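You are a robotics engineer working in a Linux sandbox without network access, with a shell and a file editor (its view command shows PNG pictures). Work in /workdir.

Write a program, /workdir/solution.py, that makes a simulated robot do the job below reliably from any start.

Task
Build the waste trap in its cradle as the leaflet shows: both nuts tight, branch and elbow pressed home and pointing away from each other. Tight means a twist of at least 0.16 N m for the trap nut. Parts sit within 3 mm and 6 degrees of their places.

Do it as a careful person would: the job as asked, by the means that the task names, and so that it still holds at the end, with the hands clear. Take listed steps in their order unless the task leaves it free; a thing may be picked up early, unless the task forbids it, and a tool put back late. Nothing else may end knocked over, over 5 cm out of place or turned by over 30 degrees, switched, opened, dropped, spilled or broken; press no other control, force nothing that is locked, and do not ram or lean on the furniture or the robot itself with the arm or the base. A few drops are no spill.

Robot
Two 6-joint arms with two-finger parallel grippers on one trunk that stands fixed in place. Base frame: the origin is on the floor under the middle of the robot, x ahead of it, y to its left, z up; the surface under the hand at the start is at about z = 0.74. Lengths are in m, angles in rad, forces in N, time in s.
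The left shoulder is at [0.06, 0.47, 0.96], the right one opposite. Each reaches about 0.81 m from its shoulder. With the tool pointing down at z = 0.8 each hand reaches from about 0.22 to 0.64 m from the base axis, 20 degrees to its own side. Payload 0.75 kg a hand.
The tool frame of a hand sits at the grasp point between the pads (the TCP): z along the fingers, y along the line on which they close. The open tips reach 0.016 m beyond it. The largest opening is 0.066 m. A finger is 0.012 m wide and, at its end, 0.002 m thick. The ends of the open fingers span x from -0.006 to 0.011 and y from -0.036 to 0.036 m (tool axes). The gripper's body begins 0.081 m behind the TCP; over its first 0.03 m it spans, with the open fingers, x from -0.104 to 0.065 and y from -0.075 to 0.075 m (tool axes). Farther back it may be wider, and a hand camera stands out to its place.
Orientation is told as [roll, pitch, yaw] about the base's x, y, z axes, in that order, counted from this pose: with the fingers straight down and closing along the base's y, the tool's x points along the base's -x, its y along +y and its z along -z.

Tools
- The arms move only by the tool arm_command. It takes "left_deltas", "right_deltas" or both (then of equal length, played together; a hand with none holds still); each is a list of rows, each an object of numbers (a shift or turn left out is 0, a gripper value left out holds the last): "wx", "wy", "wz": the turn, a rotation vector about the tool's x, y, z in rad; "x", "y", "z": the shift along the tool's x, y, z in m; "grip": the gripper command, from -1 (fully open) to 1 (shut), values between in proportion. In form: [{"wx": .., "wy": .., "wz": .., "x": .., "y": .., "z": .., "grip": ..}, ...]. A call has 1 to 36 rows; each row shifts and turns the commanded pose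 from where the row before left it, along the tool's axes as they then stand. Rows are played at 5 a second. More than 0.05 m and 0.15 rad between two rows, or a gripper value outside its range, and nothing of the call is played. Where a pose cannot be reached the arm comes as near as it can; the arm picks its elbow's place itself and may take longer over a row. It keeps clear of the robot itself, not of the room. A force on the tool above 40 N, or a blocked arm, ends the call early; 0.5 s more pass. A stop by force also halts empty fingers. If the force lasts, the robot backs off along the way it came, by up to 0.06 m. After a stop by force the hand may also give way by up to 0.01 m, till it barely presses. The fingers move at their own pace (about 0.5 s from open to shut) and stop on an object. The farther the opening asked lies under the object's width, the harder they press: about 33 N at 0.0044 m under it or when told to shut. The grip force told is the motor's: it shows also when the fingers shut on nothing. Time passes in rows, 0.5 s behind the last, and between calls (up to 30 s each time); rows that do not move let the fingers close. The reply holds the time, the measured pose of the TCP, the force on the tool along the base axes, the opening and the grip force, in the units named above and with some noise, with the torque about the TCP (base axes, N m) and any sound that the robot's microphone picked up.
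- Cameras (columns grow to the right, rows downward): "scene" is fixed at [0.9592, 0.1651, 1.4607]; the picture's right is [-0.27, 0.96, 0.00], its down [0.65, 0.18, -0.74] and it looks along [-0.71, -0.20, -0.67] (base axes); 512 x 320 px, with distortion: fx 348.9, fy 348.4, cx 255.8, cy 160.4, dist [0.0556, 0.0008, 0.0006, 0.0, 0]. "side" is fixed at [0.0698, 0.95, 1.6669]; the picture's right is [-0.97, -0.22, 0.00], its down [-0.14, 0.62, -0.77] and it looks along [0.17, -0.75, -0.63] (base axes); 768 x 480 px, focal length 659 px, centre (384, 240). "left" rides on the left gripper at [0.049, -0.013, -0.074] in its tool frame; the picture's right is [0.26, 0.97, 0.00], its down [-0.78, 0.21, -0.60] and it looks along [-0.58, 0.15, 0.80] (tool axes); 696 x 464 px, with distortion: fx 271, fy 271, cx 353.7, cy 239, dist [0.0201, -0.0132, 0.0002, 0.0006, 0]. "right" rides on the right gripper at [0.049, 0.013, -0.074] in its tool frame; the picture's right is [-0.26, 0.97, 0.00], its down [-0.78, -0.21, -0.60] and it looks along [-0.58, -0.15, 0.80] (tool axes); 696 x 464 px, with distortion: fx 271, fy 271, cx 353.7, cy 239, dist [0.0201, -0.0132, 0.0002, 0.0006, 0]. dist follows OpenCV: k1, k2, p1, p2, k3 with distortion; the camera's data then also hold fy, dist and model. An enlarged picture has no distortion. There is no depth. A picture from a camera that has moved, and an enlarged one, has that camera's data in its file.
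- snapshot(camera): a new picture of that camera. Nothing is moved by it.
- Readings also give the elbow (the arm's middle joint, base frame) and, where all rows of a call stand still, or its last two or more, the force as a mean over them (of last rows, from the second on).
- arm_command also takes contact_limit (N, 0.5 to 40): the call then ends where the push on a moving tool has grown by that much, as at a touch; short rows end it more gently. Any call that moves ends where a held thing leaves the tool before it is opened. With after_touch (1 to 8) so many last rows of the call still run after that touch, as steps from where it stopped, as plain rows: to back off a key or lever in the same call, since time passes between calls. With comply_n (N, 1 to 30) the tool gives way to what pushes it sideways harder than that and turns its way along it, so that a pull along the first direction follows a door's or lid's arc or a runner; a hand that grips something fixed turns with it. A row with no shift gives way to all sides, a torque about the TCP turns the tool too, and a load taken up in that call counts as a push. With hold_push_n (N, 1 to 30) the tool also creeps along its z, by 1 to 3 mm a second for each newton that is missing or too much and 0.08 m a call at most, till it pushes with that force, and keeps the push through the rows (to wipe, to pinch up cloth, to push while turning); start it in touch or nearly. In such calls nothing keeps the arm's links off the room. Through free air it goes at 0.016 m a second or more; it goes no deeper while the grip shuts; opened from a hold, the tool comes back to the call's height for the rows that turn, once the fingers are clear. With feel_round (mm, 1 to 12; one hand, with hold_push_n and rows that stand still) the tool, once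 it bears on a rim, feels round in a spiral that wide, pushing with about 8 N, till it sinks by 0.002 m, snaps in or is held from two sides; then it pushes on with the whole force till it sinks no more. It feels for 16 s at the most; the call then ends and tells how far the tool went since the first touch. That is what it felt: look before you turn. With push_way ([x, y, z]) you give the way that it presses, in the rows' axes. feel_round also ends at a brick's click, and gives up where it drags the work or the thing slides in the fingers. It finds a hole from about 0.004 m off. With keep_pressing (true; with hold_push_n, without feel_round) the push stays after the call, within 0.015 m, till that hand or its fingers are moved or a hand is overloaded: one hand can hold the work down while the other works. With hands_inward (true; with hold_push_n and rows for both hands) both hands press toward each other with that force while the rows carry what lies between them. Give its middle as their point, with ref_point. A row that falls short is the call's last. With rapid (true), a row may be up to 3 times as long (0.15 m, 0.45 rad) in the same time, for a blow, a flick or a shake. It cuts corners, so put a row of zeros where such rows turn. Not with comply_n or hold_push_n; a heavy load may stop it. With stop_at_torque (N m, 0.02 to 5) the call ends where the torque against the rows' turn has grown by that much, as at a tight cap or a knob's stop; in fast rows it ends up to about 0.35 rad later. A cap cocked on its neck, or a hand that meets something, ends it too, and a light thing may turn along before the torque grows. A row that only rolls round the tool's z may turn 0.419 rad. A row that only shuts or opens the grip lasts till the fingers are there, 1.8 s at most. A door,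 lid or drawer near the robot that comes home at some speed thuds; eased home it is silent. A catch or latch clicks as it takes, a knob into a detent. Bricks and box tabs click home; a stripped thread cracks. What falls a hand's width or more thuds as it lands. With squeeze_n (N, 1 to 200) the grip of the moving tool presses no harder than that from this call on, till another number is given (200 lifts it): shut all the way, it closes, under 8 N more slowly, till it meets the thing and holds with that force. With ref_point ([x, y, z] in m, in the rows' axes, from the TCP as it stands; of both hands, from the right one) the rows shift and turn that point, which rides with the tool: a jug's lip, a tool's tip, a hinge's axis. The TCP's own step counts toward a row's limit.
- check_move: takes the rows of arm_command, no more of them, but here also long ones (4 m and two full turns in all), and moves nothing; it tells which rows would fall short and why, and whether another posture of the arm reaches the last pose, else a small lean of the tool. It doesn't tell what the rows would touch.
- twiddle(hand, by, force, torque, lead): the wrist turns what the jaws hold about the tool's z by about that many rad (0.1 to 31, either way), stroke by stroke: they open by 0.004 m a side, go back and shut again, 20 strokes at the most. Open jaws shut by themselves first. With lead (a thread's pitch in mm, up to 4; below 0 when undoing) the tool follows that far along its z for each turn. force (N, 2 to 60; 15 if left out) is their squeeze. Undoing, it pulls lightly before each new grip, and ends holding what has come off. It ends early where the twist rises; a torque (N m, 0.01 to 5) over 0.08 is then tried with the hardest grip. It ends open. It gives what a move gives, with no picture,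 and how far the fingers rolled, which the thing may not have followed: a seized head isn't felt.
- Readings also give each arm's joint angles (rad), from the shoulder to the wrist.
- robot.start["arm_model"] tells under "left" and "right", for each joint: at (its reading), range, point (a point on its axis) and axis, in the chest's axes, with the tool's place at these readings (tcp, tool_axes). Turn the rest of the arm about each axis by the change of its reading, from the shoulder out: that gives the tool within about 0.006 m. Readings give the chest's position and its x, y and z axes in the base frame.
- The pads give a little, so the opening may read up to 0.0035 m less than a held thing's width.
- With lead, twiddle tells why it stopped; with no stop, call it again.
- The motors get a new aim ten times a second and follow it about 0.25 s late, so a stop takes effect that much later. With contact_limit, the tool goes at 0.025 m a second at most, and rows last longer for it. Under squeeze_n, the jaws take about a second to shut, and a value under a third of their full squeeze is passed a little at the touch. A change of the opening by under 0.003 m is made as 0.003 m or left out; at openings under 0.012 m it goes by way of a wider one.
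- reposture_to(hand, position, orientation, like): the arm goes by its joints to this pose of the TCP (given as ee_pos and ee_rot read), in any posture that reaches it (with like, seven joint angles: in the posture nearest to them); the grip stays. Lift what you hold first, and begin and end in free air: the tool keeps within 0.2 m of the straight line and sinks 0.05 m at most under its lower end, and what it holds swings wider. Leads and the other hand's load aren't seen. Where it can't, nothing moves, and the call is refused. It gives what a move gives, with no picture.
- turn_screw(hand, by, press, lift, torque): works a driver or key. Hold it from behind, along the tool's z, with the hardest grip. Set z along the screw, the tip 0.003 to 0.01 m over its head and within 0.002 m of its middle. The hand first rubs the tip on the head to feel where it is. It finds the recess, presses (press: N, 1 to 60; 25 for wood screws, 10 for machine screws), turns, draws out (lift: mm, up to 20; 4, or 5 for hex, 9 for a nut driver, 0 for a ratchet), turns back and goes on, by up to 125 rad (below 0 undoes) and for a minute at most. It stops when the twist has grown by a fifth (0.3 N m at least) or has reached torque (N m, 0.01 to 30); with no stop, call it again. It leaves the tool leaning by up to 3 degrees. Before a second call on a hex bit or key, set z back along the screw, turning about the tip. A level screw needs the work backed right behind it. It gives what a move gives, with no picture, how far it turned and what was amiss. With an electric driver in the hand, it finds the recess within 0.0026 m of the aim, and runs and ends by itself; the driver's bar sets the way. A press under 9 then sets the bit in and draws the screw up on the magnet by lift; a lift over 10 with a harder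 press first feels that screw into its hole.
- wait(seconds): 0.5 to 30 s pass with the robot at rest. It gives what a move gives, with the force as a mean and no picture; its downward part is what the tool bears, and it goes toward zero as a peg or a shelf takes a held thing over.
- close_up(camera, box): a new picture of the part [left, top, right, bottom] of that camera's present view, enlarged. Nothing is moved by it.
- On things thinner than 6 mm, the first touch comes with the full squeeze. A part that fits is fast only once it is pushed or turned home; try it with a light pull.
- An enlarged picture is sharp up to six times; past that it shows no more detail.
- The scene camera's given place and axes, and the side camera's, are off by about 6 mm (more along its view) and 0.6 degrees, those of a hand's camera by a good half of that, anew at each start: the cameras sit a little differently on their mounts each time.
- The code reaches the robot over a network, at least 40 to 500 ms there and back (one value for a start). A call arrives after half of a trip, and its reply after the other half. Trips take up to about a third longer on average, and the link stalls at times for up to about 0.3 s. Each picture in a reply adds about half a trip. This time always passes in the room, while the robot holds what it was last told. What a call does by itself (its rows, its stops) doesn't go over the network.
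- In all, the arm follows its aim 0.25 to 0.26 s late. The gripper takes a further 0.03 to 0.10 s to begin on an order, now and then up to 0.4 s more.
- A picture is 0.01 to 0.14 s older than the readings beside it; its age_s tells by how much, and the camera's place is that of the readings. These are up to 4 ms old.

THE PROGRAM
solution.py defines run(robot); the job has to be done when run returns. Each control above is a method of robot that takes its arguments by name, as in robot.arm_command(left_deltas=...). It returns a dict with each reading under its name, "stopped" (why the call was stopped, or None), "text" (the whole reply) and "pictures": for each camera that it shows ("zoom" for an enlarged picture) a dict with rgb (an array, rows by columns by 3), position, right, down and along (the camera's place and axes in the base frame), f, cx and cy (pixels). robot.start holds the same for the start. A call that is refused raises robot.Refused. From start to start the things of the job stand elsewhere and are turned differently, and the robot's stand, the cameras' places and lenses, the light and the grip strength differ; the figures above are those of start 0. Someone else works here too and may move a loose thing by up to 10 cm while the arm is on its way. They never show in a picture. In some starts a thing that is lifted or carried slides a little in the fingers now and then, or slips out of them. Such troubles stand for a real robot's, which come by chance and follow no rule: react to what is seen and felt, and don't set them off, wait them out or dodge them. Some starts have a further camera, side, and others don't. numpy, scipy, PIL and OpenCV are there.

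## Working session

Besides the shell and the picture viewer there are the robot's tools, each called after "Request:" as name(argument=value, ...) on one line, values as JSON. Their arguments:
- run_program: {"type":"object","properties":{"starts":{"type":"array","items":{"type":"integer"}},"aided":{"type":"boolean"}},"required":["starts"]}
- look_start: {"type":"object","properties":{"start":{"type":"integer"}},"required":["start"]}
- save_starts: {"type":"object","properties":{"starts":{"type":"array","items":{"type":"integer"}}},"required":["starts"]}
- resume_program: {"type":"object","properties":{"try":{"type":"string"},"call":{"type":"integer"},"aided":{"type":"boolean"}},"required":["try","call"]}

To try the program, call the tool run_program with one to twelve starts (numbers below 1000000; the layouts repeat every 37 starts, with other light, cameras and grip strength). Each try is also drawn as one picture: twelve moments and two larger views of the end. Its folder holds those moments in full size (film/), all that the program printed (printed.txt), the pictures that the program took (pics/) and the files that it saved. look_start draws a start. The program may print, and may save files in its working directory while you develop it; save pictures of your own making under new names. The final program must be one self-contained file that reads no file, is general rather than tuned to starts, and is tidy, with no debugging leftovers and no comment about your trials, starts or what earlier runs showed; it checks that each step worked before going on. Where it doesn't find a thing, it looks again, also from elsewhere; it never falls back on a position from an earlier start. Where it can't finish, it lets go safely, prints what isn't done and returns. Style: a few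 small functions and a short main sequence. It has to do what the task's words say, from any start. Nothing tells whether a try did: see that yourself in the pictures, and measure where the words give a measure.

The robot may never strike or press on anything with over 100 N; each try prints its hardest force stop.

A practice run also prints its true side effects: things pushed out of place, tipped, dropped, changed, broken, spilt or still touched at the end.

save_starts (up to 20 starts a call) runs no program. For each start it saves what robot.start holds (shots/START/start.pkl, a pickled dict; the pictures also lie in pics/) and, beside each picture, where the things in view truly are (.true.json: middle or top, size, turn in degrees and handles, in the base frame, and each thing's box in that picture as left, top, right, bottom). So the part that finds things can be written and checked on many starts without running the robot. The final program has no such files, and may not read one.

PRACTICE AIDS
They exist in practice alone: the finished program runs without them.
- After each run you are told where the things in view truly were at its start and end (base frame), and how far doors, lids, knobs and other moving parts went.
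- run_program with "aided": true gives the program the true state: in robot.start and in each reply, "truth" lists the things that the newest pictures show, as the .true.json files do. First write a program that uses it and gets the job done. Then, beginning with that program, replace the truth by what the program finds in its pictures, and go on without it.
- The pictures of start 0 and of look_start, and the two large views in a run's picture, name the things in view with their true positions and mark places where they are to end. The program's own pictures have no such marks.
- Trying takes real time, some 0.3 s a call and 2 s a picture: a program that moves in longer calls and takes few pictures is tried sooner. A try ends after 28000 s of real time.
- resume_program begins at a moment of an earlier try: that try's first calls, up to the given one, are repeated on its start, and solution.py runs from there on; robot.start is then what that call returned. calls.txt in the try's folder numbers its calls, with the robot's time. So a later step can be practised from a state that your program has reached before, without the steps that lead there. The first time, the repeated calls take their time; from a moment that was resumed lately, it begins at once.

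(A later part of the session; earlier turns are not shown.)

View /workdir/pics/a.png

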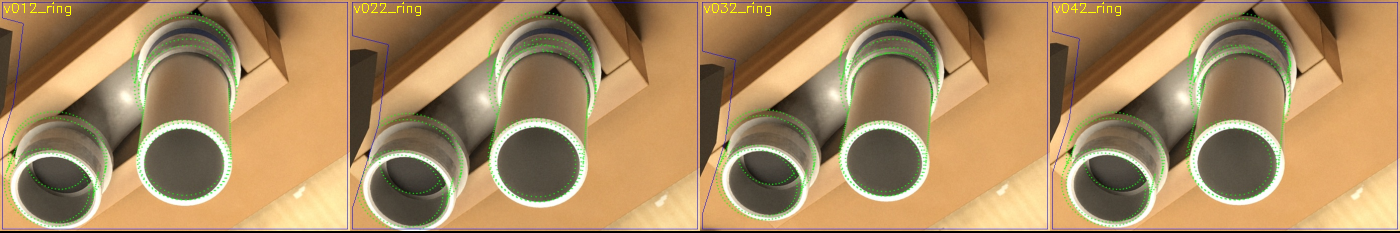

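```bash
cd /workdir; ls; wc -l src/* dev/*; cat src/00_geometry.py src/10_shapes.py
```

```text
dev
pics
runs
shots
solution.py
src
start0
   90 src/00_geometry.py
  118 src/10_shapes.py
  123 src/20_vision.py
   55 src/30_kinematics.py
  172 src/40_arm.py
  127 src/50_bench.py
   11 dev/an1.py
   17 dev/an2.py
   47 dev/an3.py
   19 dev/an4.py
   25 dev/an5.py
   53 dev/autofit.py
    2 dev/build.sh
   41 dev/fitshape.py
   25 dev/glob0.py
   67 dev/lib0.py
   14 dev/mont.py
   11 dev/plot.py
    0 dev/pose2_bend.pkl
    4 dev/pose2_branch.pkl
    0 dev/pose2_elbow.pkl
    3 dev/pose2_nut.pkl
    1 dev/pose2_pipe.pkl
    3 dev/pose2_washer.pkl
    2 dev/pose_branch.pkl
    1 dev/pose_elbow.pkl
   48 dev/rec.py
   13 dev/shp0.py
   32 dev/spig.py
  104 dev/vis0.py
   25 dev/x1.py
   12 dev/x2.py
   42 dev/x3.py
   27 dev/x4.py
   14 dev/x5.py
   18 dev/x6.py
   20 dev/x_grip.py
   29 dev/xlib.py
 1415 total
"""Builds the waste trap: pipes, washers, nuts, appliance branch and outlet elbow.

Every part is a dimensioned model that is fitted to the edges in the hand cameras' pictures.
A part is found, gripped in a way that also suits its seat, guided onto the seat by sight,
pushed or screwed home, and then looked at again before the next step begins.
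"""
import functools

import cv2
import numpy as np
from scipy import ndimage
from scipy.optimize import least_squares
from scipy.spatial.transform import Rotation

MM = 1e-3
DEG = np.pi / 180
X, Y, Z = np.eye(3)


class Trouble(Exception):
    """A step did not work out."""


# ---------------------------------------------------------------- geometry (poses are 4 x 4)

def unit(v):
    v = np.asarray(v, float)
    return v / (np.linalg.norm(v, axis=-1, keepdims=True) + 1e-12)


def pose(R=np.eye(3), p=(0, 0, 0)):
    R, p = np.asarray(R, float), np.asarray(p, float)
    T = np.zeros(np.broadcast_shapes(R.shape[:-2], p.shape[:-1]) + (4, 4))
    T[..., :3, :3], T[..., :3, 3], T[..., 3, 3] = R, p, 1
    return T


def shift(p):
    return pose(p=p)


def turn(axis, angle):
    """Pose turned about an axis through the origin; the angle may be an array."""
    K = np.cross(np.eye(3), unit(axis))
    angle = np.asarray(angle, float)[..., None, None]
    return pose(np.eye(3) + np.sin(angle) * K + (1 - np.cos(angle)) * K @ K)


def spin(vector):
    return turn(vector, np.linalg.norm(vector))


def inv(T):
    R = np.swapaxes(T[..., :3, :3], -1, -2)
    return pose(R, -(R @ T[..., :3, 3:])[..., 0])


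def apply(T, points):
    points = np.asarray(points, float)
    origin = T[..., :3, 3] if points.ndim == 1 else T[..., None, :3, 3]
    return points @ np.swapaxes(T[..., :3, :3], -1, -2) + origin


def rotvec(T):
    return Rotation.from_matrix(T[..., :3, :3]).as_rotvec()


def about(point, T):
    """The turn T, made about a point instead of the origin."""
    return shift(point) @ T @ shift(-np.asarray(point))


def swing(a, b):
    """The smallest turn that takes direction a to direction b."""
    axis = np.cross(a, b)
    return turn(axis if np.linalg.norm(axis) > 1e-9 else np.cross(a, [.6, .8, .1]), angle_between(a, b))


def angle_between(a, b):
    return np.arctan2(np.linalg.norm(np.cross(a, b), axis=-1), (np.asarray(a) * b).sum(-1))


def wrap(angle):
    return (angle + np.pi) % (2 * np.pi) - np.pi


def box_distance(points, low, high):
    d = np.maximum(np.subtract(low, points), points - np.asarray(high))
    return np.linalg.norm(np.maximum(d, 0), axis=-1) + np.minimum(d.max(-1), 0)

# ---------------------------------------------------------------- shapes

class Shape:
    """A solid made of lathed pieces: (profile of (radius, height), origin, axis, with rims?), in mm."""

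    def __init__(self, *pieces):
        self.pieces = pieces
        rims, bands = [], []
        for profile, origin, axis, with_rims in pieces:
            T, corners = shift(np.multiply(origin, MM)) @ swing(Z, axis), np.multiply(profile, MM)
            sides = np.roll(corners, -1, 0) - corners
            normals = unit(sides[:, ::-1] * [1, -1])
            for (r, h), side, before, normal in zip(corners, sides, np.roll(normals, 1, 0), normals):
                if with_rims and r > 0 and before[0] * normal[1] - before[1] * normal[0] > .45:
                    out = (T @ turn(Z, np.linspace(0, 2 * np.pi, int(np.pi * r / MM), endpoint=False)))[:, :3, 0]
                    n = unit(before + normal)
                    rims.append(np.c_[apply(T, h * Z) + r * out, np.cross(axis, out), n[0] * out + n[1] * T[:3, 2]])
                count = round(np.linalg.norm(side) / (2 * MM)) if normal[0] > .8 else 0
                for part in (np.arange(count) + .5) / max(count, 1):
                    bands.append(np.r_[apply(T, (h + part * side[1]) * Z), axis, r + part * side[0], normal])
        self.rims, self.bands = np.vstack(rims), np.array(bands)
        spread = self.bands[:, 6:7] * np.sqrt(np.maximum(1 - self.bands[:, 3:6] ** 2, 0))
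        extent = np.vstack([self.rims[:, :3], self.bands[:, :3] + spread, self.bands[:, :3] - spread])
        self.low, self.high = extent.min(0) - 4 * MM, extent.max(0) + 4 * MM
        self.middle, self.radius = (self.low + self.high) / 2, np.linalg.norm(self.high - self.low) / 2

    def solid(self):
        """Occupancy on a grid of millimetres."""
        grid = np.stack(np.meshgrid(*map(np.arange, self.low / MM, self.high / MM), indexing="ij"), -1)
        solid = np.zeros(grid.shape[:3], bool)
        for profile, origin, axis, _ in self.pieces:
            section = cv2.fillPoly(np.zeros((1000, 200), np.uint8), [np.int32(np.add(profile, [0, 100]) * 4)], 1)
            h = (grid - origin) @ np.asarray(axis, float)
            r = np.sqrt(np.maximum(((grid - origin) ** 2).sum(-1) - h * h, 0))
            solid |= section[np.int32(4 * h + 400.5).clip(0, 999), np.int32(4 * r + .5).clip(0, 199)] > 0
        return solid

    def field(self):
        return (ndimage.distance_transform_edt(~self.solid) - ndimage.distance_transform_edt(self.solid)) * MM

    def skin(self):
        """Points spread over the surface."""
        cells = np.argwhere(self.solid & ~ndimage.binary_erosion(self.solid))
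        return self.low + MM * cells[np.unique(cells // 5, axis=0, return_index=True)[1]]

    def cell(self, points):
        index = np.clip(np.int32((points - self.low) / MM + .5), 0, np.subtract(self.solid.shape, 1))
        return index[..., 0], index[..., 1], index[..., 2]

    def distance(self, points):
        return self.field[self.cell(points)] + np.maximum(box_distance(points, self.low, self.high), 0)

    def hides(self, points, eye):
        """Whether the solid lies between the points and the eye."""
        way = unit(eye - points)
        first = np.maximum(((self.middle - points) * way).sum(1) - self.radius, 0)
        steps = first[:, None, None] + np.arange(0, 2 * self.radius, 1.5 * MM)[:, None]
        return self.solid[self.cell(points[:, None] + steps * way[:, None])].any(1)

    def edges(self, eye):
        """Points, tangents and normals along the rims and outlines that can be seen from the eye."""
        centre, axis, r, out, up = np.split(self.bands, [3, 6, 7, 8], axis=1)
        h = ((eye - centre) * axis).sum(1, keepdims=True)
        across = eye - centre - h * axis
        cos = (r * out - h * up) / (out * np.linalg.norm(across, axis=1, keepdims=True) + 1e-9)
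        edges = [self.rims]
        for side in (1, -1):
            e = cos * unit(across) + side * np.sqrt(np.maximum(1 - cos * cos, 0)) * np.cross(axis, unit(across))
            edges.append(np.c_[centre + r * e, out * axis - up * e, out * e + up * axis][np.abs(cos[:, 0]) < .97])
        edges = np.vstack(edges)
        return edges[~self.hides(edges[:, :3] + 1.1 * MM * edges[:, 6:], eye)]


def lathe(profile, origin=(0, 0, 0), axis=Z, with_rims=True):
    return profile, origin, axis, with_rims


def pipe_shape(length):
    return Shape(lathe([(16.8, 0), (19.2, 0), (20, 1), (20, length - 1), (19.2, length), (16.8, length)]))


def elbow_shape():
    disc = [(0, -2.8), (22.2, -2.8), (22.2, 2.8), (0, 2.8)]
    arc = [lathe(disc, (26.2 * (1 - np.cos(a)), 0, 20 + 26.2 * np.sin(a)), (np.sin(a), 0, np.cos(a)), False)
           for a in (np.arange(12) + .5) * np.pi / 24]
    outlet = lathe([(21.3, 26.2), (24.1, 26.2), (24.1, 44.2), (21.3, 44.2)], (0, 0, 46.2), X)
    return Shape(lathe(SOCKET + [(21.3, 20.1)]), outlet, *arc)


SOCKET = [(21.3, 0), (24.1, 0), (24.1, 2.2), (25.15, 3), (25.15, 8), (24.1, 9), (24.1, 20.1)]
MOUTH = [(21.05, 0), (21.05, -30), (17.2, -30), (17.2, -36), (0, -36), (0, -38), (27, -38), (27, -30), (23.45, -30),
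         (23.45, 0)]
BEND = Shape(lathe(MOUTH, (0, 45, 0)), lathe(MOUTH, (0, -45, 0)))
LONG_PIPE, SHORT_PIPE = pipe_shape(105), pipe_shape(72)
WASHER = Shape(lathe([(21, 0), (24, 0), (24, 7), (21, 7), (20.4, 6), (20.4, 1)]))
NUT = Shape(lathe([(24.7, 0), (27.6, 0), (27.6, 23), (21.3, 23), (20.35, 21.8), (20.35, 19.5), (24.7, 19.5)]))
BRANCH = Shape(lathe(SOCKET + [(23.1, 20.1), (23.1, 53.25), (26, 53.25), (26, 64), (20, 64), (20, 22), (21.3, 22)]),
               lathe([(0, 20), (8.5, 20), (6.5, 63), (0, 63)], (0, 0, 24), (np.cos(30 * DEG), 0, .5)))
ELBOW = elbow_shape()


class Thing:
    """A shape at a pose."""

    def __init__(self, shape, at):
        self.shape, self.at = shape, at

    @property
    def middle(self):
        return apply(self.at, self.shape.middle)

    def distance(self, points):
        return self.shape.distance(apply(inv(self.at), points))
```

```bash
cd /workdir; cat src/20_vision.py src/30_kinematics.py
```

```text
# ---------------------------------------------------------------- fitting shapes to pictures

class View:
    """A picture without distortion, taken from the camera pose `at`."""

    def __init__(self, picture, at, blind=()):
        self.rgb, self.at, self.eye = picture["rgb"], at, at[:3, 3]
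        self.f, self.centre = picture["f"], np.array([picture["cx"], picture["cy"]]) - .5
        self.free = np.ones(self.rgb.shape[:2], np.uint8)
        for points in blind:
            cv2.fillConvexPoly(self.free, cv2.convexHull(np.int32(self.project(points).clip(-2e4, 2e4))), 0)
        self.free[:4] = self.free[-4:] = self.free[:, :4] = self.free[:, -4:] = 0

    def contrast(self):
        """Squared relative gradient with its angle doubled, so that both signs of an edge agree."""
        r, g, b = cv2.split(cv2.GaussianBlur(np.float32(self.rgb), (0, 0), 1.2))
        layers = np.dstack([(r + g + b) / 3, 1.2 * (b - g), 1.2 * (g - r)])
        light = cv2.GaussianBlur(cv2.dilate(layers[..., 0], np.ones((11, 11))), (0, 0), 2) + 10
        slope = (cv2.Sobel(layers, -1, 1, 0) + 1j * cv2.Sobel(layers, -1, 0, 1)) / 8
        doubled = (slope * slope).sum(2) / light ** 2
        return cv2.GaussianBlur(np.float32(np.dstack([doubled.real, doubled.imag])), (0, 0), .8)

    def project(self, points):
        local = apply(inv(self.at), points)
        return self.f * local[..., :2] / np.maximum(local[..., 2:], MM) + self.centre

    def ray(self, pixels):
        flat = (np.asarray(pixels) - self.centre) / self.f
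        return unit(np.concatenate([flat, np.ones_like(flat[..., :1])], -1) @ self.at[:3, :3].T)

    def scale(self, point):
        """Pixels per metre at a point."""
        return self.f / max(apply(inv(self.at), point)[2], MM)

    def sample(self, image, points):
        u, v = np.moveaxis(np.int32(self.project(points).clip(0, np.subtract(image.shape[1::-1], 1)) + .5), -1, 0)
        return image[v, u]

    def visible(self, thing, others=()):
        """Edge points and tangents of a thing, in its own frame, that nothing hides."""
        edges = thing.shape.edges(apply(inv(thing.at), self.eye))
        edges = edges[self.sample(self.free, apply(thing.at, edges[:, :3])) > 0]
        for other in others:
            lifted = apply(inv(other.at) @ thing.at, edges[:, :3] + 1.1 * MM * edges[:, 6:])
            edges = edges[~other.shape.hides(lifted, apply(inv(other.at), self.eye))]
        return edges[:, :3], edges[:, 3:6]

    def nearest_edges(self, points, tangents, width):
        """Normals in the picture, pixels along them to the nearest edge, and the trust in each."""
        pixels = self.project(points)
        normal = unit(self.project(points + 1e-4 * tangents) - pixels)[:, ::-1] * [1, -1]
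        steps = np.linspace(-3 * width, 3 * width, max(13, int(6 * width) | 1))
        probes = np.float32(pixels[:, None] + steps[:, None] * normal[:, None])
        doubled = cv2.remap(self.contrast, probes[..., 0], probes[..., 1], cv2.INTER_LINEAR)
        nu, nv = normal[:, :1], normal[:, 1:]
        strength = np.sqrt(np.maximum(doubled[..., 0] * (nu * nu - nv * nv) + doubled[..., 1] * 2 * nu * nv, 0))
        a, b, c = strength[:, :-2], strength[:, 1:-1], strength[:, 2:]
        peak = (b >= a) & (b > c)
        offset = peak * (steps[1:-1] + (steps[1] - steps[0]) * .5 * (a - c) / np.minimum(a - 2 * b + c, -1e-9))
        trust = peak * b * b / (b * b + .012 ** 2) * np.exp(-.5 * (offset / width) ** 2)
        best = np.arange(len(points)), trust.argmax(1)
        return normal, offset[best], trust[best]

    def fit(self, thing, others=(), widths=(2.5, 1.6, 1, .6, .4), freedom=(.02, .3)):
        """The thing moved onto the picture's edges, and the share of its edges that were found."""
        shape, T = thing.shape, thing.at
        stiffness = np.diag(np.repeat(freedom, 3) ** -2.)
        for width in np.maximum(np.multiply(widths, MM * self.scale(thing.middle)), 1.2):
            local, tangents = self.visible(Thing(shape, T), others)
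            if len(local) < 25:
                return thing, 0.
            for _ in range(3):
                points, middle = apply(T, local), apply(T, shape.middle)
                normal, offset, trust = self.nearest_edges(points, tangents @ T[:3, :3].T, width)
                seen = apply(inv(self.at), points)
                slope = np.c_[normal, -(normal * seen[:, :2]).sum(1) / seen[:, 2]] * self.f / seen[:, 2:]
                slope = slope @ self.at[:3, :3].T
                J = np.c_[slope, np.cross(points - middle, slope)]
                weighted = J.T * trust / (2 * width) ** 2
                back = np.r_[thing.middle - middle, rotvec(thing.at @ inv(T))]
                step = np.linalg.solve(weighted @ J + stiffness, weighted @ offset + stiffness @ back)
                T = shift(step[:3]) @ about(middle, spin(step[3:])) @ T
        return Thing(shape, T), trust.mean()

    def slide(self, thing, span, others=(), spins=(0,)):
        """For turns of the thing about the line of sight: its best place within span, with a score."""
        cell = 1.5 * MM * self.scale(thing.middle)
        field = self.coarse(round(cell, 1))
        local, tangents = self.visible(thing, others)
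        found, reach = [], int(span / (1.5 * MM))
        for angle in spins if len(local) >= 25 else ():
            T = about(thing.middle, turn(thing.middle - self.eye, angle)) @ thing.at
            pixels = self.project(apply(T, local))
            tu, tv = (self.project(apply(T, local + 1e-4 * tangents)) - pixels).T
            weight = np.hypot(tu, tv) / np.hypot(tu, tv).max()
            cells = np.int32(((pixels + .5) / round(cell, 1)).clip(-30, np.subtract(field.shape[1::-1], 211))) + 120
            low, high = cells.min(0), cells.max(0) + 1
            kernel = np.zeros((*(high - low)[::-1], 2), np.float32)
            doubled = -weight * np.exp(2j * np.arctan2(tv, tu))
            np.add.at(kernel, tuple((cells - low).T[::-1]), np.c_[doubled.real, doubled.imag])
            window = field[low[1] - reach:high[1] + reach, low[0] - reach:high[0] + reach]
            _, score, _, place = cv2.minMaxLoc(cv2.matchTemplate(window, kernel, cv2.TM_CCORR))
            moved = shift(self.at[:3, :2] @ np.subtract(place, reach) * 1.5 * MM) @ T
            found.append((Thing(thing.shape, moved), score / weight.sum() ** .7))
        return found

    @functools.lru_cache(8)
    def coarse(self, cell):
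        """Edge directions in cells of so many pixels, with a wide empty border."""
        size = np.linalg.norm(self.contrast, axis=2, keepdims=True)
        field = cv2.GaussianBlur(self.contrast / (size + .015 ** 2) * self.free[..., None], (0, 0), cell)
        return np.pad(cv2.resize(field, None, fx=1 / cell, fy=1 / cell), ((120, 120), (120, 120), (0, 0)))

    def track(self, thing, others=(), span=.03):
        """Like fit, for a thing whose place is known only within span."""
        guesses = [thing]
        for depth in (-.5, 0, .5):
            moved = Thing(thing.shape, shift(depth * span * unit(thing.middle - self.eye)) @ thing.at)
            guesses += [guess for guess, _ in self.slide(moved, span, others)]
        return max((self.fit(guess, others) for guess in guesses), key=lambda result: result[1])



# ---------------------------------------------------------------- kinematics

TOOL_DOWN = pose(np.diag([-1., 1., -1.]))
FLANGE = pose(np.c_[-Z, Y, X])
MOVING = [0, 1, 3, 4, 5, 6]


class Kinematics:
    """Joint angles are: swing, shoulder and elbow pitch, forearm roll, wrist pitch, tool roll."""

    def __init__(self, model, chest):
        point = np.array(model["point"])[MOVING] + chest
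        tool = pose(Rotation.from_matrix(np.transpose(model["tool_axes"])).as_matrix(), np.add(model["tcp"], chest))
        self.shoulder = point[1]
        self.upper, self.fore, self.hand = np.linalg.norm(np.diff([*point[[1, 2, 4]], tool[:3, 3]], axis=0), axis=1)
        q = self.solve(tool)[0]
        self.sign = np.sign((self.jacobian(q)[3:].T * np.array(model["axis"])[MOVING]).sum(1))
        self.zero = np.array(model["at"])[MOVING] - self.sign * q
        self.limits = np.sort((np.array(model["range"])[MOVING].T - self.zero) * self.sign, axis=0)

    def links(self, q):
        """Frames of the six joints and of the tool."""
        frames, T = [], shift(self.shoulder)
        for i, (axis, length) in enumerate(zip((Z, Y, Y, X, Y, X), (0, self.upper, self.fore, 0, 0, self.hand))):
            frames.append(T @ turn(axis, q[..., i]))
            T = frames[-1] @ shift(X * length)
        return frames + [T @ FLANGE]

    def tool(self, q):
        return self.links(q)[-1]

    def jacobian(self, q):
        *frames, tool = self.links(q)
        axes = np.array([T[:3, k] for T, k in zip(frames, (2, 1, 1, 0, 1, 0))])
        return np.c_[np.cross(axes, tool[:3, 3] - np.array(frames)[:, :3, 3]), axes].T

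    def solve(self, T, wrist=1):
        """Joint angles for tool poses, with the wrist bent down (1) or up (-1), and the reach to spare."""
        w = T[..., :3, 3] - self.hand * T[..., :3, 2] - self.shoulder
        d = np.linalg.norm(w, axis=-1)
        elbow = np.arccos(np.clip((d * d - self.upper ** 2 - self.fore ** 2) / (2 * self.upper * self.fore), -1, 1))
        lift = np.arctan2(self.fore * np.sin(elbow), self.upper + self.fore * np.cos(elbow))
        heading, pitch = np.arctan2(w[..., 1], w[..., 0]), -np.arcsin(w[..., 2] / d) - lift
        W = inv(turn(Z, heading) @ turn(Y, pitch + elbow)) @ T @ inv(FLANGE)
        q = [heading, pitch, elbow, np.arctan2(wrist * W[..., 1, 0], -wrist * W[..., 2, 0]),
             wrist * np.arccos(np.clip(W[..., 0, 0], -1, 1)), np.arctan2(wrist * W[..., 0, 1], wrist * W[..., 0, 2])]
        return np.stack(q, -1), self.upper + self.fore - d

    def ease(self, T, wrist=1):
        """How freely the arm reaches tool poses: 0 at its limits, 1 and more with room to spare."""
        q, spare = self.solve(T, wrist)
        room = np.minimum(q - self.limits[0], self.limits[1] - q)
        return np.min([spare / .025, room[..., 1] / .1, room[..., 2:].min(-1) / .25, (wrist * q[..., 4] - .2) / .25], axis=0)
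```

```bash
cd /workdir; cat src/40_arm.py src/50_bench.py
```

```text
# ---------------------------------------------------------------- one arm

TICK = 1.6e-3
OPEN = .066
STIFFNESS = np.array([43, 265, 227, 10.4, 37, 10.4])
LEAD = np.array([[2, -4, 3, 2, 2, 3], [-2, -40, -9, -2, -6, -3]]) * 1e-3
LEAD_SPREAD = np.array([3, 18, 6, 4, 5, 6]) * 1e-3
FINGER = np.array([(16, 0, 8.5, 2), (-6, -4, 13.5, 9.5), (-48, -24, 26, 22), (-81, -24, 26, 22)]) * MM
HOUSING = [((-35, -75, -135), (35, 75, -81)), ((-108, -25, -150), (-35, 25, -85)),
           ((33, -33, -100), (66, 33, -60)), ((-40, -40, -260), (40, 40, -135))]


def finger_points(gap, heights, spread=0):
    """Points along the edges of both fingers, in the tool frame."""
    low, high, thick = (np.interp(heights, FINGER[::-1, 0], column[::-1]) for column in FINGER.T[1:])
    points = np.vstack([np.c_[x, gap / 2 + y, heights] for x in (low - spread, (low + high) / 2, high + spread)
                        for y in (0 * thick - spread, thick + spread)])
    return np.array([points, points * [1, -1, 1]])


def box_points(low, high, step=20):
    grid = np.stack(np.meshgrid(*[np.linspace(a, b, (b - a) // step + 2) for a, b in zip(low, high)]), -1)
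    return grid[((grid == low) | (grid == high)).any(-1)] * MM


def hand_points(gap):
    fingers = finger_points(gap, np.array([16, 8, 0, -10, -22, -35, -48, -64]) * MM)
    return np.vstack([*fingers, *(box_points(*box) for box in HOUSING)])


class Arm:
    """Moves an arm exactly in spite of its soft joints, and takes pictures with its camera."""

    def __init__(self, robot, name):
        self.robot, self.name = robot, name
        self.kin = Kinematics(robot.start["arm_model"][name], robot.start["chest position"])
        self.note(robot.start)
        picture = robot.start["pictures"][name]
        axes = np.transpose([picture[key] for key in ("right", "down", "along")])
        self.mount = inv(self.kin.tool(self.q)) @ pose(Rotation.from_matrix(axes).as_matrix(), picture["position"])
        self.lens = {key: picture[key] for key in ("f", "cx", "cy", "rgb")}
        self.lead, self.bias = LEAD.copy(), np.zeros(6)
        self.aim = self.q

    def note(self, reply):
        self.q = (np.array(reply[self.name + "_joint angles"])[MOVING] - self.kin.zero) * self.kin.sign
        self.gap = reply[self.name + "_finger_gap"]
        self.reply = reply

    @property
    def wrist(self):
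        return 1 if self.q[4] >= 0 else -1

    @property
    def tool(self):
        return self.kin.tool(self.q + self.bias)

    def joints(self, T, wrist=None):
        return self.kin.solve(T, wrist or self.wrist)[0] - self.bias

    def jump(self, q):
        """Goes to joint angles by the joints."""
        T, like = self.kin.tool(q), np.insert(q * self.kin.sign + self.kin.zero, 2, 0)
        angles = Rotation.from_matrix((T @ TOOL_DOWN)[:3, :3]).as_euler("xyz")
        self.note(self.robot.reposture_to(hand=self.name, position=T[:3, 3].tolist(), orientation=angles.tolist(),
                                          like=like.tolist()))
        self.aim = q

    def play(self, aims, **options):
        """Commands a series of joint angles. Tells whether all of them were played."""
        steps = []
        for a, b in zip([self.aim, *aims], aims):
            step = inv(self.kin.tool(a)) @ self.kin.tool(b)
            count = int(max(np.linalg.norm(step[:3, 3]) / .04, np.linalg.norm(rotvec(step)) / .13)) + 1
            steps += list(np.linspace(a, b, count + 1)[1:])
        for first in range(0, len(steps), 36):
            poses = self.kin.tool(np.array([self.aim, *steps[first:first + 36]]))
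            rows = [dict(zip(("x", "y", "z", "wx", "wy", "wz"), map(float, [*T[:3, 3], *rotvec(T)])))
                    for T in inv(poses[:-1]) @ poses[1:]]
            self.note(self.robot.arm_command(**{self.name + "_deltas": rows}, **options))
            self.aim = steps[first + len(rows) - 1]
            if self.reply["stopped"] or "out of reach" in self.reply["text"]:
                log('STOP', self.reply['stopped'], [l for l in self.reply['text'].split('\n') if not l.startswith(('left_', 'right_', 'chest', 't:'))])
                self.jump(self.q)
                return False
        return True

    def glide(self, path, free=True, **options):
        """Follows joint angles, leading each joint by what friction holds back. Free moves tell how much."""
        before = last = self.q
        lead, way, aims = self.aim - self.q, np.zeros(6, int), []
        for q in path:
            moves = np.abs(q - last) > .6 * TICK
            way, last = np.where(moves, np.sign(q - last), way), np.where(moves, q, last)
            lead = np.where(way > 0, self.lead[0], np.where(way < 0, self.lead[1], lead))
            aims.append(last + lead)
        done = self.play(aims + aims[-1:], **options)
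        if done and free:
            lead, ways = self.aim - self.q, np.array([way > 0, way < 0])
            slid = (self.q - before) * way > 5 * TICK
            self.lead += .7 * (lead - self.lead) * (ways & (slid | ((lead - self.lead) * way > 0)))
            self.lead = np.clip(self.lead, LEAD - LEAD_SPREAD, LEAD + LEAD_SPREAD)
        return done

    def line(self, T, pace=.012):
        """Joint angles along the straight way to a tool pose."""
        start = self.tool
        way, twist = T[:3, 3] - start[:3, 3], rotvec(T @ inv(start))
        count = int(max(np.linalg.norm(way), .15 * np.linalg.norm(twist)) / pace) + 1
        parts = np.arange(1, count + 1) / count
        turned = turn(twist, parts * np.linalg.norm(twist))[:, :3, :3] @ start[:3, :3]
        return self.joints(pose(turned, start[:3, 3] + parts[:, None] * way))

    def nudge(self, T, point):
        """A small move toward a pose, exact for a point on the load. The sticky shoulder stays still."""
        change, J = T @ inv(self.tool), self.kin.jacobian(self.q + self.bias)
        J[:3] += np.cross(J[3:].T, point - self.tool[:3, 3]).T
        weights = np.array([1, 1, .6, .04, .04, .04])
        miss = np.r_[apply(change, point) - point, rotvec(change)]
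        aim = self.aim + np.linalg.lstsq(weights[:, None] * J * [1, 0, 1, 1, 1, 1], weights * miss)[0]
        aim[1] = self.q[1] + self.lead[:, 1].mean()
        return self.play([aim, aim])

    def settle(self, T, within=.6 * MM, tries=6):
        """Brings the tool to a pose nearby."""
        for _ in range(tries):
            if not self.glide(self.line(T)):
                raise Trouble("the arm was stopped")
            miss = inv(T) @ self.tool
            if np.linalg.norm(miss[:3, 3]) + .06 * np.linalg.norm(rotvec(miss)) < within + .3 * MM:
                break

    def grip(self, gap, **options):
        rows = [{"grip": float(np.clip(1 - 2 * gap / OPEN, -1, 1))}, {}]
        self.note(self.robot.arm_command(**{self.name + "_deltas": rows}, **options))

    def look(self, points=None, margin=.02, box=None):
        """An enlarged picture that shows the points, or else the box or the camera's whole view."""
        whole = np.array(self.lens["rgb"].shape[1::-1], float)
        if points is not None:
            lens = View(self.lens, self.tool @ self.mount)
            pixels, border = lens.project(points).clip(0, whole), margin * lens.scale(np.mean(points, 0))
            size = whole * np.clip(((np.ptp(pixels, axis=0) + 2 * border) / whole).max(), 1 / 6, 1)
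            corner = np.clip((pixels.min(0) + pixels.max(0) - size) / 2, 0, whole - size)
            box = (*corner, *(corner + size))
        picture = self.robot.close_up(camera=self.name, box=[int(v) for v in box or (0, 0, *whole)])["pictures"]["zoom"]
        return View(picture, self.tool @ self.mount, self.blind_spots(self.tool, self.gap))

    @staticmethod
    def blind_spots(tool, gap):
        return [apply(tool, finger) for finger in finger_points(gap, [.017, -.006, -.048], 1.2 * MM)]

    def find_fingers(self, views):
        """Corrects the camera's place on the hand from the dark fingers in pictures of equal frame."""
        bright = np.max([cv2.GaussianBlur(view.rgb.max(2), (0, 0), 1) for view in views], axis=0)
        dark = bright < .42 * np.percentile(bright, 75)
        depth = ndimage.distance_transform_edt(~dark) - ndimage.distance_transform_edt(dark)
        depth = ndimage.gaussian_filter(depth - .5 * np.sign(depth), 1)
        lines = finger_points(self.gap, np.linspace(.0154, -.006, 8)).reshape(2, 6, 8, 3)
        edges = np.vstack([*lines[:, 0], *lines[:, 5], *lines[:, [2, 2, 2], 0]])
        view = views[0]

        def misfit(offset):
            pixels = view.project(apply(view.at @ inv(self.mount), edges - offset * MM))
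            return np.r_[ndimage.map_coordinates(depth, pixels.T[::-1], order=1, mode="nearest"), offset / 4]

        fits = [least_squares(misfit, guess, loss="soft_l1") for guess in 4 * np.r_[np.eye(3), -np.eye(3)]]
        best = min(fits, key=lambda fit: fit.cost)
        self.mount = shift(best.x * MM) @ self.mount
        return best.x, best.cost


# ---------------------------------------------------------------- the bench and moves across it

TABLE, BOARD, RIM = .74, .758, .863
PLATFORM = ((-1, -1, 0), (.17, 1, .833))
FIXTURES = np.array([[(-210, -350, -130), (130, 350, -105)], [(-41, -82, -130), (41, 82, -38)]]
                    + [[(-118, y - 32, -130), (-102, y + 32, -95)] for y in (-150, 150)]
                    + [[(35, y - 15, -130), (65, y + 15, -95)] for y in (-260, -170, 170, 260)]) * MM


class Bench:
    """What is known of the work: the bend in its cradle, the loose parts and those built in."""

    def __init__(self, robot):
        self.arms = [Arm(robot, name) for name in ("left", "right")]
        self.bend, self.loose, self.built = None, [], []

    def distance(self, points, skip=()):
        """From points to the nearest thing or fixture."""
        local = apply(inv(self.bend.at), points)
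        leaflet = np.maximum(.9 * (.19 - local[..., 0] + .5 * (points[..., 2] - TABLE)),
                             np.maximum(np.abs(local[..., 1]) - .3, points[..., 2] - 1.005))
        d = np.min([points[..., 2] - TABLE, box_distance(points, *PLATFORM), leaflet], axis=0)
        low = points[..., 2] < RIM
        d[low] = np.min([d[low]] + [box_distance(local[low], *box) for box in FIXTURES], axis=0)
        for thing in (self.bend, *self.loose, *self.built):
            if thing not in skip:
                near = ((points - thing.middle) ** 2).sum(-1) < (thing.shape.radius + .04) ** 2
                d[near] = np.minimum(d[near], thing.distance(points[near]))
        return d

    def clearance(self, tools, points, skip=()):
        """For tool poses: how far the points that ride on the tool stay from everything."""
        chunks = np.array_split(tools, len(tools) // 400 + 1)
        return np.concatenate([self.distance(apply(chunk, points), skip).min(-1) for chunk in chunks])

    def travel(self, arm, q, load=None):
        """Takes an arm to joint angles on a clear way, after parking the other one."""
        for other in self.arms:
            if other is not arm and np.abs(other.aim - parking(other)).max() > .05:
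                self.steer(other, parking(other))
        self.steer(arm, q, load)

    def steer(self, arm, q, load=None):
        points = hand_points(arm.gap)
        if load is not None:
            points = np.vstack([points, apply(load.at, load.shape.skin)])
        routes = []
        for height in (0, .92, .97, 1.02, 1.07, 1.12, 1.17):
            corners = np.array([arm.q, *raised(arm, arm.q, height), *raised(arm, q, height)[::-1], q])
            path = np.concatenate([np.linspace(a, b, int(np.abs(b - a).max() / .04) + 2)
                                   for a, b in zip(corners, corners[1:])])
            tools = arm.kin.tool(path + arm.bias)
            room = self.clearance(tools, points)
            away = np.linalg.norm(tools[:, None, :3, 3] - tools[[0, -1], :3, 3], axis=-1)
            wanted = np.minimum((np.minimum(room[[0, -1]], .01) - .003 + .4 * away).min(1), .035)
            routes.append(((room - wanted).min(), corners))
            if routes[-1][0] >= 0:
                break
        for corner in max(routes, key=lambda route: route[0])[1][1:]:
            arm.jump(corner)

    def viewpoint(self, arm, target, distance, tilt=10, swivel=0, roll=0):
        """Joint angles, near the wished tool angles, from which the camera sees a point past the fingers."""
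        tilts, swivels, ranges = (a.ravel() for a in np.meshgrid(np.arange(-20, 61, 10), np.arange(-60, 61, 20),
                                                                 distance + np.arange(5) * .03))
        way = target - arm.kin.shoulder
        tools = turn(Z, np.arctan2(way[1], way[0]) + swivels * DEG) @ leaning(tilts * DEG) @ turn(Z, roll * DEG)
        sight = arm.mount[:3, 3] + ranges[:, None] * (arm.mount[:3, :3] @ unit([0, -.35, 1]))
        tools[:, :3, 3] = target - (tools[:, :3, :3] @ sight[..., None])[..., 0]
        fault = np.abs(tilts - tilt) / 10 + np.abs(swivels - swivel) / 20 + (ranges - distance) / .03
        fault += 100 * np.maximum(.8 - arm.kin.ease(tools), 0)
        fault += 2000 * np.maximum(.03 - self.clearance(tools, hand_points(OPEN)), 0)
        return arm.joints(tools[fault.argmin()], 1)


def leaning(tilt):
    """The tool pointing down and, by the tilt, ahead."""
    return turn(Y, -tilt) @ TOOL_DOWN


def parking(arm):
    return arm.joints(shift(arm.kin.shoulder + [.27, 0, .12]) @ TOOL_DOWN, 1)


def raised(arm, q, height):
    """Joint angles on the way up to a height: straight up, and drawn in where the reach ends."""
    T, wrist = arm.kin.tool(q + arm.bias), 1 if q[4] >= 0 else -1
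    rise = height - T[2, 3]
    if rise < .02:
        return []
    inward = unit((arm.kin.shoulder - T[:3, 3]) * [1, 1, 0])
    tools = shift(rise * Z + np.arange(0, .2, .01)[:, None] * inward) @ T
    above = arm.joints(tools[(arm.kin.solve(tools, wrist)[1] > .015).argmax()], wrist)
    return [np.clip(above, *(arm.kin.limits + [[.05], [-.05]]))]


def calibrate(bench):
    """Finds the offsets of the joints and the true place of the bend from views of it."""
    sights = []
    for index, arm in enumerate(bench.arms):
        backdrops = []
        for distance, tilt, swivel, roll in ((.24, 0, 0, 0), (.17, 30, 40, 0), (.17, 10, 0, 90), (.17, 10, 0, -90),
                                             (.17, 30, -40, 0), (.15, 20, 0, 0)):
            bench.travel(arm, bench.viewpoint(arm, bench.bend.middle, distance, tilt, swivel, roll))
            if len(backdrops) < 2:
                backdrops.append(arm.look(box=(150, 140, 546, 404)))
                if len(backdrops) == 2:
                    log('fingers', arm.find_fingers(backdrops))
            view = arm.look(apply(bench.bend.at, BEND.skin), .03)
            seen, score = view.track(bench.bend)
            log('bend', score)
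            if score > .5:
                sights.append((index, arm.q, inv(view.at) @ seen.at))

    def misfit(x):
        bend = shift(x[12:15]) @ turn(Z, x[15])
        errors = np.array([inv(bend) @ bench.arms[i].kin.tool(q + x[6 * i:6 * i + 6]) @ bench.arms[i].mount @ seen
                           for i, q, seen in sights])
        return np.r_[errors[:, :3, 3].ravel() / MM, rotvec(errors).ravel() / (.5 * DEG),
                     x[:12] / np.tile([.015, .01, .015, .04, .025, .04], 2), (x[14] - RIM) / .002]

    fit = least_squares(misfit, np.r_[np.zeros(12), bench.bend.at[:3, 3], 0], loss="soft_l1", x_scale=.01)
    log('calib', fit.x * 1e3, np.sqrt(np.mean(fit.fun ** 2)))
    bench.arms[0].bias, bench.arms[1].bias = fit.x[:6], fit.x[6:12]
    bench.bend = Thing(BEND, shift(fit.x[12:15]) @ turn(Z, fit.x[15]))
```

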